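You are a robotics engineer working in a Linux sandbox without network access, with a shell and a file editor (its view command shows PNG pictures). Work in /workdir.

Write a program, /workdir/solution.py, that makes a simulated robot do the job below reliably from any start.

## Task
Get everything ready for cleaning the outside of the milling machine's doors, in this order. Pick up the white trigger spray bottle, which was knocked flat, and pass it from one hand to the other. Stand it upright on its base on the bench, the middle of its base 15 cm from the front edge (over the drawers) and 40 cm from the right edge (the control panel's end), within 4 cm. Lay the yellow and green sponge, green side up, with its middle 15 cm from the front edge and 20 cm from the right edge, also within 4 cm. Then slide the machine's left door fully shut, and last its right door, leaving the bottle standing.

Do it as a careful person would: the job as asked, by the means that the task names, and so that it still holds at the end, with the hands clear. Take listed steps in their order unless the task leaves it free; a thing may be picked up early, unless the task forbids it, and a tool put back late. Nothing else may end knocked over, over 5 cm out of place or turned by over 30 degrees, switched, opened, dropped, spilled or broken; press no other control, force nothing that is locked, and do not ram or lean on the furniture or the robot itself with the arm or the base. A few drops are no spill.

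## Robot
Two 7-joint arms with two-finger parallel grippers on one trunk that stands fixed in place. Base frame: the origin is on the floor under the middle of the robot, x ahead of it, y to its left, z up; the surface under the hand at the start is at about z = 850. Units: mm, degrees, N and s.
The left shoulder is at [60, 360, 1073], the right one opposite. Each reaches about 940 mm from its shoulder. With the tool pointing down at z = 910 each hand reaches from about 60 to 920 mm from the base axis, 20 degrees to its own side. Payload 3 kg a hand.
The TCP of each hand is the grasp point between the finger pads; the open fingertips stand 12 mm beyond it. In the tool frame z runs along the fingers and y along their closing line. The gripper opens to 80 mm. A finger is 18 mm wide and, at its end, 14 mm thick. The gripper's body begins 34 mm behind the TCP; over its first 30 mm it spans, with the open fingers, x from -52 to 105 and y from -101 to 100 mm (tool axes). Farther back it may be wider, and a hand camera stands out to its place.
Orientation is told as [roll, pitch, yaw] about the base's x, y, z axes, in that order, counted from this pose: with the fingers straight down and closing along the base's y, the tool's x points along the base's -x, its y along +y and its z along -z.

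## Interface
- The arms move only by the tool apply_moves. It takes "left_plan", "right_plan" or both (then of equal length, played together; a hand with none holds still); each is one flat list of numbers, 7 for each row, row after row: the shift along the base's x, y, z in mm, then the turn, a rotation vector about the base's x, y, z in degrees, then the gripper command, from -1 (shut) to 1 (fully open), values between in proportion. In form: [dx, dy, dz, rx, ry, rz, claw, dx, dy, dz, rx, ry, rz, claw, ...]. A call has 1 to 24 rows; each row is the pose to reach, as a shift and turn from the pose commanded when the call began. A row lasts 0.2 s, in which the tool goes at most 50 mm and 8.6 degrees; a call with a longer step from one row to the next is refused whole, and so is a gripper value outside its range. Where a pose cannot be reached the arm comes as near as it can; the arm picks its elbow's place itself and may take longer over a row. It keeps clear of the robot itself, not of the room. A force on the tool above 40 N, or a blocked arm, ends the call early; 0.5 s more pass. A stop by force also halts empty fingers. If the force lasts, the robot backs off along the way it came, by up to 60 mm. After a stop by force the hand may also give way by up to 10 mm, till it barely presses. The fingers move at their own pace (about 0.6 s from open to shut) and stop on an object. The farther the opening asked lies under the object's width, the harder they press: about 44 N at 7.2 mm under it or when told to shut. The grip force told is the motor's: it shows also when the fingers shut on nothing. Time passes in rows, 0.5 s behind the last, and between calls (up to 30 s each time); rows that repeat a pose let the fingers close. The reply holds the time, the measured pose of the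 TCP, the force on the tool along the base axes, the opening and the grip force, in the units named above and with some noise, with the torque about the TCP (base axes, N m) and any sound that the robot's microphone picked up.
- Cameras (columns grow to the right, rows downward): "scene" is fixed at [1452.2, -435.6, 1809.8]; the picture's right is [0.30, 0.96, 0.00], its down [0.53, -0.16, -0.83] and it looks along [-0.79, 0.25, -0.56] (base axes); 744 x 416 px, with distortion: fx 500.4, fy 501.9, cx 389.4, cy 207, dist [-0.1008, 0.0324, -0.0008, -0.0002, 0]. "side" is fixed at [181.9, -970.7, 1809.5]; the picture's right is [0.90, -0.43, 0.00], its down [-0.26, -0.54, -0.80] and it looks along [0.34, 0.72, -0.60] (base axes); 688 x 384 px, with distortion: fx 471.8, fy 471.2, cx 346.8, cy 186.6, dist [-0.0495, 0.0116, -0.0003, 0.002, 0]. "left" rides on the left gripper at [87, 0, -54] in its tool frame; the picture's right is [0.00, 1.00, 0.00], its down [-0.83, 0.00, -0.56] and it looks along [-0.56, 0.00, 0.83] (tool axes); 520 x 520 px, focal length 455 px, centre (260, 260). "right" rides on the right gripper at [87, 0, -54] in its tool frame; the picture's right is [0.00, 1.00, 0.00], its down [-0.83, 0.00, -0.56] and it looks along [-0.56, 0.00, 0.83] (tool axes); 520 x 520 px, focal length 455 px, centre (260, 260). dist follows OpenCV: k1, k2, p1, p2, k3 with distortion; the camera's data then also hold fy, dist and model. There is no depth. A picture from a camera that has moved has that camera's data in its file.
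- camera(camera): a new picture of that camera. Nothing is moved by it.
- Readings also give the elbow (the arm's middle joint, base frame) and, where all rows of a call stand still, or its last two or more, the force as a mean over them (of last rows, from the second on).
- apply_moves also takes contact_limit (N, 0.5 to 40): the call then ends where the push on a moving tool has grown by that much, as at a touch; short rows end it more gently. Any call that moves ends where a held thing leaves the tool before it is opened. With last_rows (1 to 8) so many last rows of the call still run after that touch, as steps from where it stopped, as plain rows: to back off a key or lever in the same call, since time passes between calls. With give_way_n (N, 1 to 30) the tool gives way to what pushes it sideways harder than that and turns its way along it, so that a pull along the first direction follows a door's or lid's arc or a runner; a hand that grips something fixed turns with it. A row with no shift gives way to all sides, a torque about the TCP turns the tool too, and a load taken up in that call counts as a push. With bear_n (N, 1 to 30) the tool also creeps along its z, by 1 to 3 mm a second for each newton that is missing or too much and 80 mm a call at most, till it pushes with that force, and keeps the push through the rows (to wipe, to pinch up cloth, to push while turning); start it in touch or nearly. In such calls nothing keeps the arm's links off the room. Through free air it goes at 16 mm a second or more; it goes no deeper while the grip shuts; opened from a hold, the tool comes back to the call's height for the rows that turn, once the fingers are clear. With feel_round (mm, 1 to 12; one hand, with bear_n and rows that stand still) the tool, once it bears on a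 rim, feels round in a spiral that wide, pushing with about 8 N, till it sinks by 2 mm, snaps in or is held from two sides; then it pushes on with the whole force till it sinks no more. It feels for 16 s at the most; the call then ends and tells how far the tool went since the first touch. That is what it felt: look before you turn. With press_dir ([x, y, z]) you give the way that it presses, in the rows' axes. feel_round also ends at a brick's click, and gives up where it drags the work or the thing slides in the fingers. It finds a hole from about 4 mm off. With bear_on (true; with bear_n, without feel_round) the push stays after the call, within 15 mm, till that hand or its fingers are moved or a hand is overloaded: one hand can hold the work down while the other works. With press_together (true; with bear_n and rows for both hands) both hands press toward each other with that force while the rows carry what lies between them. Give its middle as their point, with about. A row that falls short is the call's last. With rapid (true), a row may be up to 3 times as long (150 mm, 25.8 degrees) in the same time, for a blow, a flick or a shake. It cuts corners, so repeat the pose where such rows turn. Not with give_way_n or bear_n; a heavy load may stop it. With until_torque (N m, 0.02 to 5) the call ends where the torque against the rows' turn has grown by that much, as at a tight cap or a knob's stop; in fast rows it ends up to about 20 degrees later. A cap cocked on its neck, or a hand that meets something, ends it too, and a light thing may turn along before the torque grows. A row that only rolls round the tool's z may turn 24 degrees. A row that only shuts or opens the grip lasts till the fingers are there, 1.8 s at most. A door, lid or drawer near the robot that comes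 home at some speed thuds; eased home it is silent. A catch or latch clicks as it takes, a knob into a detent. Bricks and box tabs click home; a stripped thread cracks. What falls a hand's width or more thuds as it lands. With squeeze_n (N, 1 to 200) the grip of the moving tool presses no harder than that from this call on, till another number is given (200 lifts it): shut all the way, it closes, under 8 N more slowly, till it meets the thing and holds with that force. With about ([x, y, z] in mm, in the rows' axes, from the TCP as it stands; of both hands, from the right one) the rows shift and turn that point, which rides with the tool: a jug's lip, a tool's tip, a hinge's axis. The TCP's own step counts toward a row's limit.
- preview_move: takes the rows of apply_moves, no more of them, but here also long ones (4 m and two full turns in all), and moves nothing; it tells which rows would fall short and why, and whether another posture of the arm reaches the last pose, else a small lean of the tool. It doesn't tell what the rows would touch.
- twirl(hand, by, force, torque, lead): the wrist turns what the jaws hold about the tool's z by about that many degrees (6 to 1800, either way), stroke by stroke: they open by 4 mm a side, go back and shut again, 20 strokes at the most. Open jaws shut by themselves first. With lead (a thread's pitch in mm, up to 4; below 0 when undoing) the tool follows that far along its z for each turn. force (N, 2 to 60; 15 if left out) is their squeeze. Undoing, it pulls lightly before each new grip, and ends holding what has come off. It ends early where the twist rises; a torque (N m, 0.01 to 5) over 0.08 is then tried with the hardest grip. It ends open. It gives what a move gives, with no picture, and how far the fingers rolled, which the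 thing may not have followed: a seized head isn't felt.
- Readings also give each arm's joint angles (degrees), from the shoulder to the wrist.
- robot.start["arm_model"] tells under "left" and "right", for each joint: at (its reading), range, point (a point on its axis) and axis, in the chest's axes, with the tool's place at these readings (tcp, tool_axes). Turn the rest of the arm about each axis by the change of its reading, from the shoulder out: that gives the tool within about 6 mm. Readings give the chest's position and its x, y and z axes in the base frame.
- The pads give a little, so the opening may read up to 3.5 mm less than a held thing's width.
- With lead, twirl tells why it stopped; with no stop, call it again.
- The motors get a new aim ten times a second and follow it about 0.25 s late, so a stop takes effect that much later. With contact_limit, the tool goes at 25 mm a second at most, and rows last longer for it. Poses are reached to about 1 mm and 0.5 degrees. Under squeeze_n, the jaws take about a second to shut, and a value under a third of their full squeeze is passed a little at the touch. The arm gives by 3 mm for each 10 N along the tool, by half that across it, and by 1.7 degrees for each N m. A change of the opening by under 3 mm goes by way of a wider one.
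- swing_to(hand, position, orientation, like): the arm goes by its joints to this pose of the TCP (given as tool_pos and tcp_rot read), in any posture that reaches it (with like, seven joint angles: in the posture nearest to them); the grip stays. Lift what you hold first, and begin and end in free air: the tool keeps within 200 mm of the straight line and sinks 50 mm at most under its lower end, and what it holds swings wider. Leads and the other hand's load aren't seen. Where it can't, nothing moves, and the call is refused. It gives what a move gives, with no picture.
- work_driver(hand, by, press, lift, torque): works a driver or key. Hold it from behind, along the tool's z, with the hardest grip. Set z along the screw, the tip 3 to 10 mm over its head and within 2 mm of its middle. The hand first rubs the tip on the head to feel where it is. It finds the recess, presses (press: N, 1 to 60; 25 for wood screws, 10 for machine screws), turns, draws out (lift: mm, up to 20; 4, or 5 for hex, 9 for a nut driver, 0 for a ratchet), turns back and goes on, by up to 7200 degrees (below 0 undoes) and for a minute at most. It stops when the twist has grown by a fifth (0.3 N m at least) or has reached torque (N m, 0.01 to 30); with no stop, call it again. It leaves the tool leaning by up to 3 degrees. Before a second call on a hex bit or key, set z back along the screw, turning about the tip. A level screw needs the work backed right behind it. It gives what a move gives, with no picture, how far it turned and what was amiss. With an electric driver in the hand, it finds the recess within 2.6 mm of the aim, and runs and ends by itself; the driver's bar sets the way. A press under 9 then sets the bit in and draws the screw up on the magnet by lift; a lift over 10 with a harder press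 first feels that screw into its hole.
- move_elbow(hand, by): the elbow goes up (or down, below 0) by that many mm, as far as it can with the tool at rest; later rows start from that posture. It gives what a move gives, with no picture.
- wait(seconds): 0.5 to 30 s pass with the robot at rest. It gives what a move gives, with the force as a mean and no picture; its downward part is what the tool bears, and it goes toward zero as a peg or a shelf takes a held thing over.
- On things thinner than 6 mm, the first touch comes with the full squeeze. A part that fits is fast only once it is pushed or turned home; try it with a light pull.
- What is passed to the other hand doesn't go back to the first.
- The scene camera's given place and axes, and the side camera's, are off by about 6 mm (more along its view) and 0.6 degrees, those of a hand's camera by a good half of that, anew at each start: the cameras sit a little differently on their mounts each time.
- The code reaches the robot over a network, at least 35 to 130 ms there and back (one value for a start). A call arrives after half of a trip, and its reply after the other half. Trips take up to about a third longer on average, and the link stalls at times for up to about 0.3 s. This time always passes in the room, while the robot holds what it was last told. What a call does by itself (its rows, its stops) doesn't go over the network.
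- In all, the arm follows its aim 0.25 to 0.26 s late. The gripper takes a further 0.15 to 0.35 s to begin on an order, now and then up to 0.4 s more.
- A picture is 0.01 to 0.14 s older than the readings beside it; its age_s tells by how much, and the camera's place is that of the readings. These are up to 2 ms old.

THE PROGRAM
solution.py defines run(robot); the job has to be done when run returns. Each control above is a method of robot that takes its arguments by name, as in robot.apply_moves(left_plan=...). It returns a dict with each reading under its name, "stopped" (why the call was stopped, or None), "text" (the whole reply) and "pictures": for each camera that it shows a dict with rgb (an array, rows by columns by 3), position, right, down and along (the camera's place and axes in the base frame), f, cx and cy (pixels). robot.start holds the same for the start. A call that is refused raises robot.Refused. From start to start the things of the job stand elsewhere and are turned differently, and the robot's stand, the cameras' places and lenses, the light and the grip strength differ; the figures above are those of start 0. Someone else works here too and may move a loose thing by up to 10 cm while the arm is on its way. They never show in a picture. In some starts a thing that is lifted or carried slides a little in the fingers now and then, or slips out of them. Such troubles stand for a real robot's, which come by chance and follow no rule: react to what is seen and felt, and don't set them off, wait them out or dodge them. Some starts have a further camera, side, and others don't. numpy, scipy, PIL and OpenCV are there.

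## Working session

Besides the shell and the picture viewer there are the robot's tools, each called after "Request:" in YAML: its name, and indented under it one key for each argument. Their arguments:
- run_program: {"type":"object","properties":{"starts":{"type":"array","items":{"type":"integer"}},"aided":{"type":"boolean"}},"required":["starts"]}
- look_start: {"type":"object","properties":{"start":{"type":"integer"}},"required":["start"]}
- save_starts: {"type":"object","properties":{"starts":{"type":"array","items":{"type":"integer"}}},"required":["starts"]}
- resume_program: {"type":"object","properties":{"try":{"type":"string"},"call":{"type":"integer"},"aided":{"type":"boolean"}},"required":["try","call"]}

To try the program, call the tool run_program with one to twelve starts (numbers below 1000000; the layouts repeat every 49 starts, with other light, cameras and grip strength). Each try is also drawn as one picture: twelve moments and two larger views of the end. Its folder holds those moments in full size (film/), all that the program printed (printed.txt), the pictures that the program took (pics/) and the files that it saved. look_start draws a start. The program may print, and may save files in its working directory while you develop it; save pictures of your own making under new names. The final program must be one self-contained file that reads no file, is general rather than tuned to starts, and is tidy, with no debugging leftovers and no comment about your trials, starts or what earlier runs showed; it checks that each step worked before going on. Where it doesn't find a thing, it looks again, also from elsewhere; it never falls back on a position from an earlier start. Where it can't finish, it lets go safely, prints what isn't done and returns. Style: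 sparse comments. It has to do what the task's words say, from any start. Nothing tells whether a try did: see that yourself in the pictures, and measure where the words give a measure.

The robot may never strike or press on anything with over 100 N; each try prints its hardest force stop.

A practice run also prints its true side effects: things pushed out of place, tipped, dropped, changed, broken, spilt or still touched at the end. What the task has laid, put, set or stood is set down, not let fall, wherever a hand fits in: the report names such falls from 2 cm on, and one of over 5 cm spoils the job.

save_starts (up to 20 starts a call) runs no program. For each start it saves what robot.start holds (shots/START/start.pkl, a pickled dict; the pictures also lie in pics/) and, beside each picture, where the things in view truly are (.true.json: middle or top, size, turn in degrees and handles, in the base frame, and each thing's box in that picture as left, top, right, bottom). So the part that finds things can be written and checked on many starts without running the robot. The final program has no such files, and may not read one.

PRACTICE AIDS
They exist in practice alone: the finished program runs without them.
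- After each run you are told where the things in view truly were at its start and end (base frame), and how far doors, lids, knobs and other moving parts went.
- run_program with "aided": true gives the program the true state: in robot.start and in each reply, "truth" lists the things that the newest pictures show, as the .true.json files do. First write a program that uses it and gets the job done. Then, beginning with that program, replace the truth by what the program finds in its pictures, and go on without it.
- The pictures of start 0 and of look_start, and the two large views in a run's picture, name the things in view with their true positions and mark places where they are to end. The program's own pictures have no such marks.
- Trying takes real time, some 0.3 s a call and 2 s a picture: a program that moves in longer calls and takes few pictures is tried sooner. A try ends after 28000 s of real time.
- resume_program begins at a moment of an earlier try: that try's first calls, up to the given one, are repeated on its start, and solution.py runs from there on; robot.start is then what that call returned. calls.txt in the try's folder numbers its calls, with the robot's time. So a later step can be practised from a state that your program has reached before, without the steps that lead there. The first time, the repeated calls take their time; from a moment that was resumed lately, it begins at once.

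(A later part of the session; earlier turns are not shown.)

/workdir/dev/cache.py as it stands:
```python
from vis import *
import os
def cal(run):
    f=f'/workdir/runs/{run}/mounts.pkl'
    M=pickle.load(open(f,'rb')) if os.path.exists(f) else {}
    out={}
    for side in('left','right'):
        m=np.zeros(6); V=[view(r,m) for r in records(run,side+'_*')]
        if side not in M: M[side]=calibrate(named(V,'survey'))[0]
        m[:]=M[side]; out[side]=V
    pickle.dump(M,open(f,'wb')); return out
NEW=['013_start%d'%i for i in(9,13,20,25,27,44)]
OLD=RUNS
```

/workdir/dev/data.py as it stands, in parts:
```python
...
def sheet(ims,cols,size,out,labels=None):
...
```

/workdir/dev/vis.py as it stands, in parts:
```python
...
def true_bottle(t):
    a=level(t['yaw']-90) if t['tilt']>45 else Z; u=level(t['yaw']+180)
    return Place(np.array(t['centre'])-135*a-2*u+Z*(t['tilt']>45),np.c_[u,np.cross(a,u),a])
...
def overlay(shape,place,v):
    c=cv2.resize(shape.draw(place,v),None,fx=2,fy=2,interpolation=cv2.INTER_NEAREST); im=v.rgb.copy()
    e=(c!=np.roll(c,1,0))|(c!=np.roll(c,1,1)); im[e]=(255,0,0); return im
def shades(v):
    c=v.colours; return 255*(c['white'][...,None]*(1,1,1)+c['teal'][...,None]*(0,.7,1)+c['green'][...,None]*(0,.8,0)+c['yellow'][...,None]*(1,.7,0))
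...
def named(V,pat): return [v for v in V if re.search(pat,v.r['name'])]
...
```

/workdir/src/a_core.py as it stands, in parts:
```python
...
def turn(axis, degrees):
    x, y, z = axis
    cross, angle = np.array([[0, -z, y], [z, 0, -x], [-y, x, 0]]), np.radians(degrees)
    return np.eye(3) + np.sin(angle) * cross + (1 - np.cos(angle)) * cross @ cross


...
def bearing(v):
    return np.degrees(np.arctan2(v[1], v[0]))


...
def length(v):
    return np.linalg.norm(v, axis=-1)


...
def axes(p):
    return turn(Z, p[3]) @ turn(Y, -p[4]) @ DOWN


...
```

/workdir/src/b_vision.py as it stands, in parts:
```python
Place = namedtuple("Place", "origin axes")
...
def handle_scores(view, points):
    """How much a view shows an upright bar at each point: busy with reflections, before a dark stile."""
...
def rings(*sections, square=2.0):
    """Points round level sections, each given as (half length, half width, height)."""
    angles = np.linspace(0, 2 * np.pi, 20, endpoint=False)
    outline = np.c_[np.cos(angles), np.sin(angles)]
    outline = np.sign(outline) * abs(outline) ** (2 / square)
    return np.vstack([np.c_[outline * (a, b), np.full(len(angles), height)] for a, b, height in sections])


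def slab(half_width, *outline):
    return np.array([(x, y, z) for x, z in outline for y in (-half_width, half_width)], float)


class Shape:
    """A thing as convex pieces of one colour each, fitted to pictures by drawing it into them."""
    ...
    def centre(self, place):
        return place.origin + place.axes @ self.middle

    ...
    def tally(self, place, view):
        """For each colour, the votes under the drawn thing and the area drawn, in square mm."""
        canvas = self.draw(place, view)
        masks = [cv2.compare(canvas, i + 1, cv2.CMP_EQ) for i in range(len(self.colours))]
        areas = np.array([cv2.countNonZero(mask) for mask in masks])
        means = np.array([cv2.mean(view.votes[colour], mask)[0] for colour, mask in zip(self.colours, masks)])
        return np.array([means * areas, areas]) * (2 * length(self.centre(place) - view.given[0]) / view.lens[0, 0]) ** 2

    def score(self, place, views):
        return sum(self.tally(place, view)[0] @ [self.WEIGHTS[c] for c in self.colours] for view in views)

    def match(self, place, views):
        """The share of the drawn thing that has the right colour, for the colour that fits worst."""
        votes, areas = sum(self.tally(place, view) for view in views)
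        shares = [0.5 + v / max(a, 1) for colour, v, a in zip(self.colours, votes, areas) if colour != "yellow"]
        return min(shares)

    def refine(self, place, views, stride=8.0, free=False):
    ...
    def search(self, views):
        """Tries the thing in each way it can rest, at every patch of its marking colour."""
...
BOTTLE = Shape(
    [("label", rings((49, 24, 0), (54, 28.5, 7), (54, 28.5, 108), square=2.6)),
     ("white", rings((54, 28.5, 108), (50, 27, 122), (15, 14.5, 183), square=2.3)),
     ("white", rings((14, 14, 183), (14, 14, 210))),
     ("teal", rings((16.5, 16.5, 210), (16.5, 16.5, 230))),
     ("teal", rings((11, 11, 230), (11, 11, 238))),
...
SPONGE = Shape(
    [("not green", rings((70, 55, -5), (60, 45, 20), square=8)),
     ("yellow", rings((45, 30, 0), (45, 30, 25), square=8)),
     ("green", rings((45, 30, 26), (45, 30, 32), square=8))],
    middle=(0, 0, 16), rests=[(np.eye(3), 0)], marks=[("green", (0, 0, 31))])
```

View /workdir/dev/m1.png

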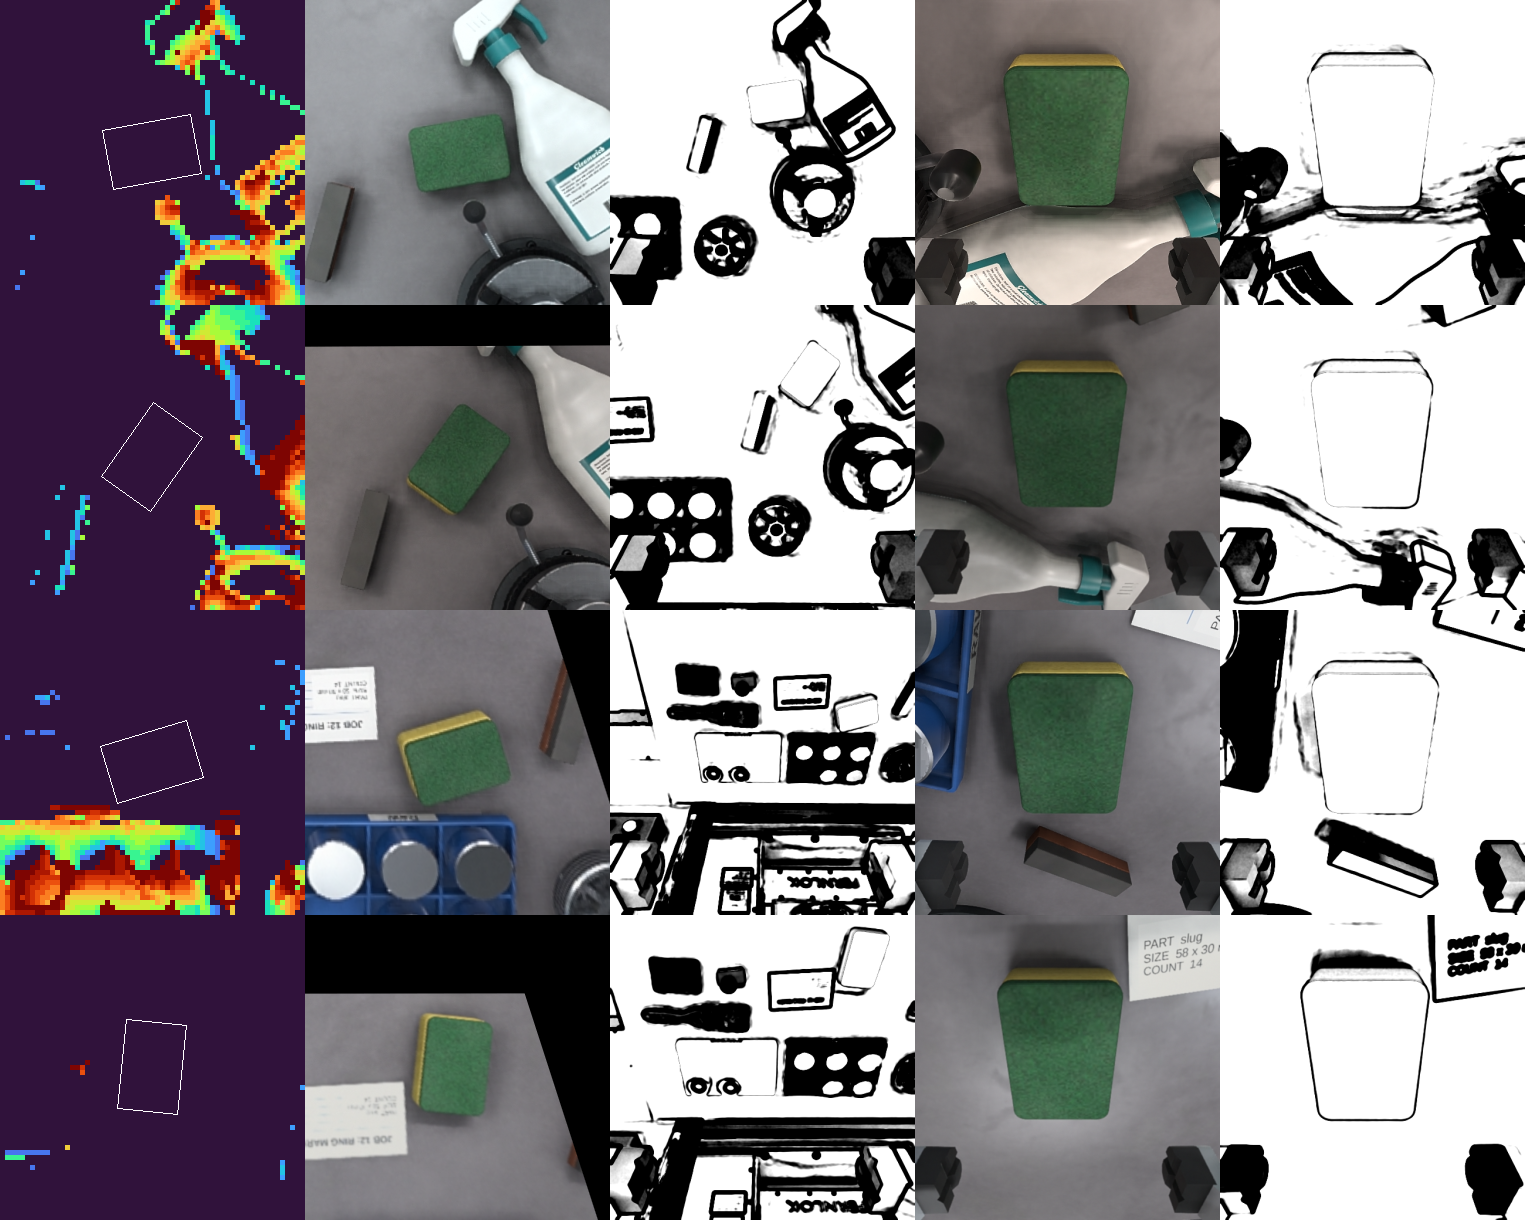

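```bash
cd /workdir/dev && cat > s2.py <<'E'
from cache import *
ims=[]
for run in NEW[1:]+OLD[:3]:
    C=cal(run); out=[]
    for shape,nm,tf in((BOTTLE,'spray bottle',true_bottle),(SPONGE,'sponge',true_sponge)):
        good=[];bad=[]
        for v in named(C['left']+C['right'],'survey')[::2] if run in NEW else []:
            p=shape.search([v])
            if p is None: continue
            t=tf(next(x.r['T'][nm] for x in C['left']+C['right'] if nm in x.r['T']))
            (good if length(shape.centre(p)-shape.centre(t))<25 else bad).append((round(float(shape.match(p,[v])),2),int(shape.score(p,[v]))))
        out.append((good,sorted(bad)[-3:]))
    print(run,*out)
    v=named(C['right'],'pass')[0]; t=true_bottle(v.r['T']['spray bottle'])
    g=Place(t.origin+(6,-7,0),turn(Z,bearing(t.axes[:,0])+3)); p=BOTTLE.refine(g,[v])
    print('   pass',p.origin+254*Z-t.origin-254*Z,v.r['T']['spray bottle']['tilt'],'%.1f %.2f'%(bearing(p.axes[:,0])-bearing(t.axes[:,0]),BOTTLE.match(p,[v])),p.origin+254*Z-v.r['tcp'],end=' ')
    if len(ims)<12: ims.append(overlay(BOTTLE,p,v))
    for side in C:
        v=named(C[side],'shut')[1]; c=np.array(v.r['T'][side+' sliding door']['handles'][0][:2]); o=np.arange(-30,31); s=handle_scores(v,c+np.c_[0*o,o]); print(side,o[s.argmax()],'%.2f'%s.max(),end=' ')
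        if len(ims)<12: ims.append(v.rgb)
    print()
sheet(ims,6,(300,300),'m1.png')
E
python3 s2.py
```

```text
013_start13 ([(0.85, 12451), (0.87, 11318), (0.83, 10125)], []) ([(0.97, 8947), (0.98, 8937), (0.89, 7039), (0.98, 7352), (0.99, 6838)], [(0.49, 3749)])
   pass [ 3.97 -4.52  0.  ] 3 1.0 0.73 [  1.67  -3.35 -74.8 ] left -2 0.89 right 0 1.15 
013_start20 ([(0.84, 8546)], [(0.09, 5044), (0.4, 2464)]) ([(0.96, 7331), (0.98, 8224), (0.61, 4337)], [(0.62, 3839), (0.75, 3985), (0.92, 4996)])
   pass [ 3.6  -7.19  0.  ] 4 0.5 0.62 [  2.6   -2.95 -74.2 ] left -1 0.97 right -1 1.09 
013_start25 ([(0.67, 6946)], [(0.26, 2769), (0.5, 2609)]) ([(0.98, 7996), (0.95, 7620), (0.98, 7365)], [(0.59, 2911), (0.77, 4319), (0.89, 4986)])
   pass [ 2.38 -7.76  0.  ] 3 0.6 0.60 [  1.68  -3.19 -73.1 ] left 1 0.94 right -1 1.11 
013_start27 ([(0.88, 8977)], [(0.0, 8626), (0.71, 4240)]) ([(0.97, 6808), (0.97, 7507), (0.99, 7267), (0.97, 7633), (0.98, 7808), (0.98, 7336)], [(0.9, 4936)])
   pass [3.25 1.56 0.  ] 1 0.8 0.87 [  1.95   2.83 -72.2 ] left -2 0.91 right 1 1.13 
013_start44 ([(0.79, 7742)], [(0.17, 2340), (0.42, 2739)]) ([(0.98, 8591), (0.96, 8069), (0.99, 7264), (0.98, 9396), (0.99, 6896), (0.98, 4408)], [(0.9, 4979)])
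   pass [ 3.3  -3.96  0.  ] 2 0.1 0.82 [  2.89  -1.96 -75.3 ] left 1 0.90 right -1 1.09 
010_start11 ([], []) ([], [])
   pass [  0.11 -10.51   0.  ] 5 1.2 0.51 [  0.7  -7.1 -76.8] left 1 0.86 right -1 0.98 
012_start2 ([], []) ([], [])
   pass [ 3.37 -4.46  0.  ] 2 -0.6 0.69 [  1.07  -2.19 -72.2 ] left 2 0.92 right -1 0.91 
012_start21 ([], []) ([], [])
   pass [ 3.06 -2.03  0.  ] 2 0.3 0.78 [ -0.34  -1.52 -70.  ] left -1 0.95 right 2 0.92 
```

View /workdir/dev/m1.png

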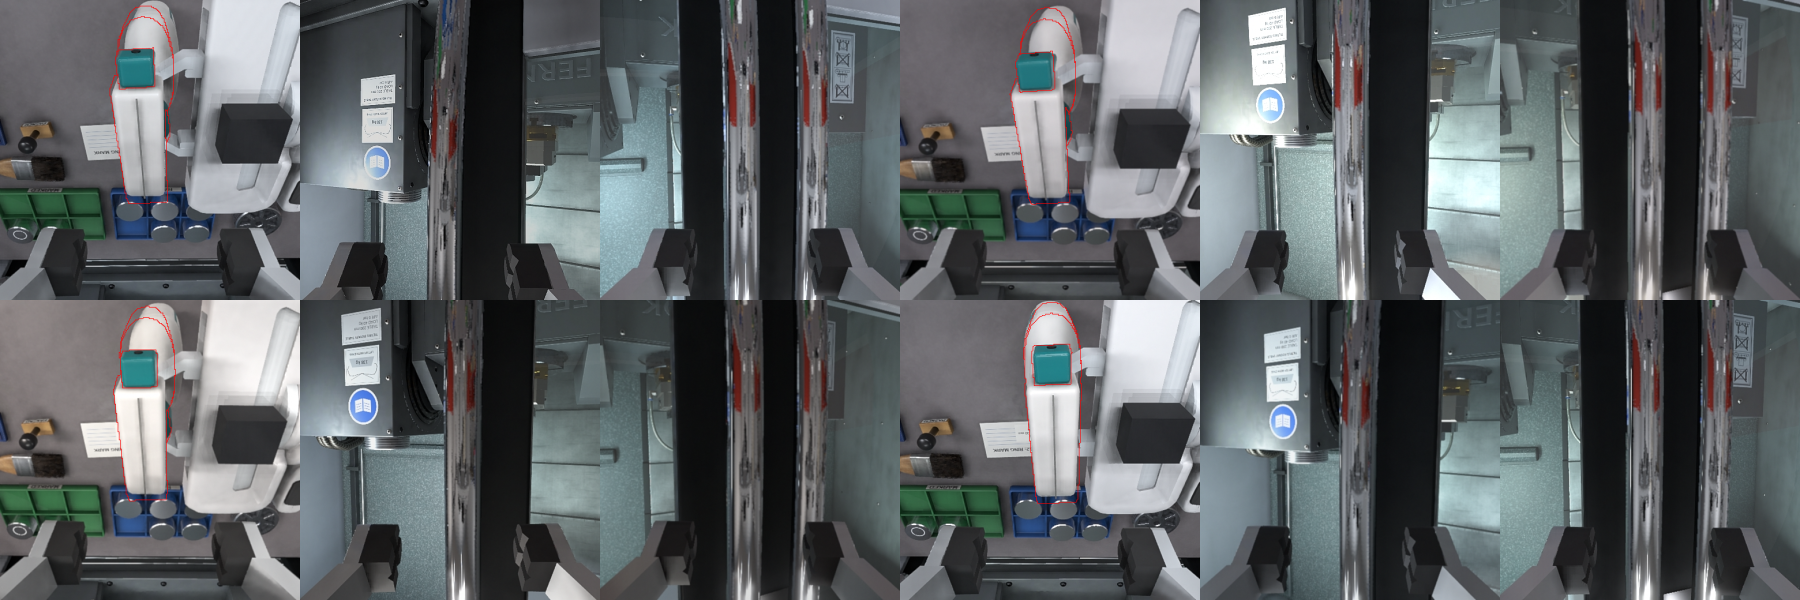

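```bash
cd /workdir/dev && cat > s2.py <<'E'
from cache import *
ims=[]
def shares(s,p,V):
    votes, areas = sum(s.tally(p, v) for v in V); return dict(zip(s.colours,(0.5+votes/np.maximum(areas,1)).round(2).tolist()))
err=lambda p,tb:((p.origin+192*p.axes[:,2]-tb.origin-192*tb.axes[:,2])@tb.axes,Rotation.from_matrix(tb.axes.T@p.axes).as_rotvec(degrees=True)[1].round(1))
for run in NEW[1:]+OLD[:4]:
    C=cal(run); v=named(C['left'],'take_by')[1]; t=true_bottle(v.r['T']['spray bottle'])
    g=Place(t.origin+(6,-7,0),turn(Z,2)@t.axes); p=BOTTLE.refine(g,[v]); q=BOTTLE.search([v])
    print(run,*err(p,t),*err(q,t),shares(BOTTLE,p,[v]))
    U=named(C['right'],'__ss')[:1]; H=named(C['right'],'hover')[:1]; S=named(C['right'],'stand_bottle')
    print('    ',shares(SPONGE,SPONGE.search(U),U)['yellow'],shares(SPONGE,SPONGE.search(H),H),shares(BOTTLE,BOTTLE.search(S),S))
    if len(ims)<6: ims+=[overlay(BOTTLE,t,v),shades(v)]
sheet(ims,6,(320,320),'m1.png')
E
python3 s2.py
```

```text
013_start13 [-0.87  0.   -2.89] -1.7 [-0.9   0.   -2.91] -1.7 {'label': 0.5, 'teal': 0.85, 'white': 0.83}
     0.01 {'green': 1.0, 'not green': 0.94, 'yellow': 0.82} {'label': 0.79, 'teal': 0.84, 'white': 0.76}
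013_start20 [ 1.27  0.   -2.81] -1.3 [ 1.14  0.   -3.02] -1.1 {'label': 0.5, 'teal': 0.87, 'white': 0.84}
     0.15 {'green': 1.0, 'not green': 0.93, 'yellow': 0.84} {'label': 0.74, 'teal': 0.81, 'white': 0.74}
013_start25 [ 0.1   0.   -5.21] -1.9 [ 0.06  0.   -5.11] -1.9 {'label': 0.5, 'teal': 0.85, 'white': 0.81}
     0.81 {'green': 1.0, 'not green': 0.93, 'yellow': 0.85} {'label': 0.82, 'teal': 0.84, 'white': 0.85}
013_start27 [ 0.74  0.   -3.24] -2.2 [ 0.64  0.   -3.24] -2.2 {'label': 0.5, 'teal': 0.82, 'white': 0.73}
     0.62 {'green': 1.0, 'not green': 0.93, 'yellow': 0.84} {'label': 0.81, 'teal': 0.85, 'white': 0.78}
013_start44 [ 0.91  0.   -3.98] -1.6 [ 1.11  0.   -4.2 ] -1.6 {'label': 0.5, 'teal': 0.85, 'white': 0.67}
     0.31 {'green': 1.0, 'not green': 0.94, 'yellow': 0.81} {'label': 0.7, 'teal': 0.81, 'white': 0.7}
010_start11 [-0.15  0.   -4.73] -1.7 [ 0.17  0.   -4.64] -2.2 {'label': 0.5, 'teal': 0.85, 'white': 0.81}
     0.0 {'green': 1.0, 'not green': 0.94, 'yellow': 0.79} {'label': 0.79, 'teal': 0.83, 'white': 0.78}
012_start2 [-0.84  0.   -5.51] -1.8 [-0.75  0.   -5.46] -1.7 {'label': 0.5, 'teal': 0.82, 'white': 0.81}
     0.27 {'green': 1.0, 'not green': 0.93, 'yellow': 0.83} {'label': 0.86, 'teal': 0.87, 'white': 0.85}
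012_start21 [-2.5   0.   -2.88] -2.0 [-2.19  0.   -2.76] -1.8 {'label': 0.5, 'teal': 0.86, 'white': 0.81}
     0.1 {'green': 1.0, 'not green': 0.94, 'yellow': 0.8} {'label': 0.82, 'teal': 0.84, 'white': 0.78}
012_start29 [ 0.15  0.   -4.35] -1.9 [ 0.28  0.   -3.92] -2.1 {'label': 0.5, 'teal': 0.87, 'white': 0.85}
     0.5 {'green': 1.0, 'not green': 0.93, 'yellow': 0.84} {'label': 0.8, 'teal': 0.82, 'white': 0.77}
```

View /workdir/dev/m1.png

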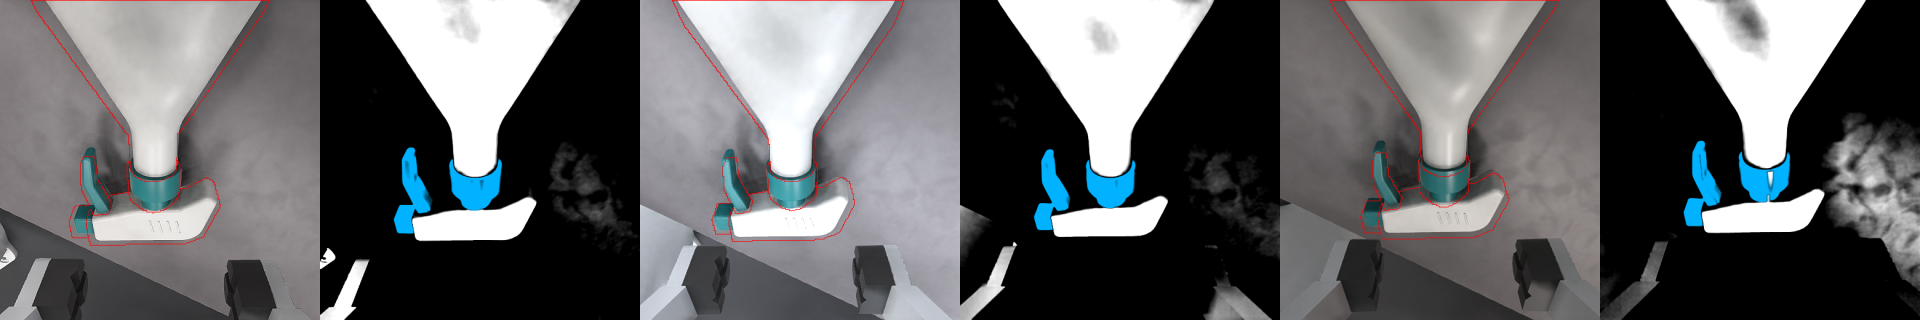

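```bash
cd /workdir/dev && cat > fit.py <<'E'
from cache import *
D=[]
for run in NEW[1:]+OLD[:5]:
    C=cal(run)
    for v in named(C['left'],'take_by')[:2]+named(C['left'],'survey')[1:5]+(named(C['right'],'stand_bottle') if run in NEW else []):
        t=v.r['T'].get('spray bottle')
        if t: D.append((v,t,2.0 if 'take' in v.r['name'] or 'stand' in v.r['name'] else 0.7))
P=dict(a0=49,b0=24,a1=54,b1=28.5,h1=108,a2=50,b2=27,h2=122,r3=14.5,h3=183,rn=14,h4=210,rc=16.5,h5=230,rs=11,hw=12,hb=238,fx=45,fb=248,ft=269,bt=267,tx=-42,tz=232,ux=-34,uz=260,vx=-36,vz=228,nw=8,nx=58,nb=251,nt=266,g1=31,g2=41,g3=46,g4=38,g5=44,g6=38,gz=206,gw=5,lie=28,dz=0,du=0,tip=0)
def build(p):
    g=type('o',(),p)
    return Shape([("label", rings((g.a0,g.b0,0),(g.a1,g.b1,7),(g.a1,g.b1,g.h1), square=2.6)),
     ("white", rings((g.a1,g.b1,g.h1),(g.a2,g.b2,g.h2),(g.r3,g.r3,g.h3), square=2.3)),
     ("white", rings((g.rn,g.rn,g.h3),(g.rn,g.rn,g.h4))),
     ("teal", rings((g.rc,g.rc,g.h4),(g.rc,g.rc,g.h5))),
     ("teal", rings((g.rs,g.rs,g.h5),(g.rs,g.rs,g.hb))),
     ("white", slab(g.hw,(-22,g.hb),(14,g.hb+2),(g.fx,g.fb),(g.fx,g.ft),(-22,g.bt))),
     ("white", slab(g.hw,(-22,g.hb),(g.vx,g.vz),(g.tx,g.tz),(g.ux,g.uz),(-22,g.bt))),
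     ("teal", slab(g.nw,(g.fx,g.nb),(g.nx,g.nb),(g.nx,g.nt),(g.fx,g.nt))),
     ("teal", slab(g.gw,(g.g1,245),(g.g2,247),(g.g3,224),(g.g4,224))),
     ("teal", slab(g.gw,(g.g4,224),(g.g3,224),(g.g5,g.gz),(g.g6,g.gz)))],(0,0,170),[],[])
def total(p):
    S=build(p); s=0
    for v,t,w in D:
        pl=true_bottle(t); o=pl.origin+p['du']*pl.axes[:,0]
        if t['tilt']>45: o=np.r_[o[:2],850+p['lie']]+p['dz']*pl.axes[:,2]
        else: o=np.r_[o[:2],850]
        s+=w*S.score(Place(o,pl.axes),[v])
    return s
print(len(D),{(t['tilt'],t['centre'][2]) for v,t,w in D},D[0][1])
best=total(P); print(best)
for step in(2,1,1,.5):
    for k in P:
        if k=='tip': continue
        for d in(step,-step):
            while True:
                q=dict(P); q[k]+=d; s=total(q)
                if s>best+30: best,P=s,q
                else: break
    print(best)
print(P)
E
time python3 fit.py
```

```text
65 {(0, 985.0), (91, 877.0)} {'name': 'spray bottle', 'centre': [463.0, 311.0, 877.0], 'size': [111.0, 58.0, 270.0], 'yaw': -51.0, 'tilt': 91, 'foot_top_z': [845.0, 910.0]}
521919.4612694358
599789.8392247718
609604.6345711241
612671.3099461468
614591.5019503493
{'a0': 48, 'b0': 22, 'a1': 52.5, 'b1': 20.5, 'h1': 88, 'a2': 45, 'b2': 21, 'h2': 120.5, 'r3': 9.5, 'h3': 185, 'rn': 13, 'h4': 207, 'rc': 15.0, 'h5': 226.5, 'rs': 10.5, 'hw': 10, 'hb': 236, 'fx': 43.5, 'fb': 249, 'ft': 268, 'bt': 266, 'tx': -37, 'tz': 233, 'ux': -32, 'uz': 258, 'vx': -34, 'vz': 233, 'nw': 4.5, 'nx': 56, 'nb': 250.5, 'nt': 265, 'g1': 31.5, 'g2': 36.5, 'g3': 45, 'g4': 38, 'g5': 43, 'g6': 39, 'gz': 201, 'gw': 5, 'lie': 26.5, 'dz': 0, 'du': 0, 'tip': 0}
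real	0m35.990s
user	0m34.343s
sys	0m1.290s
```

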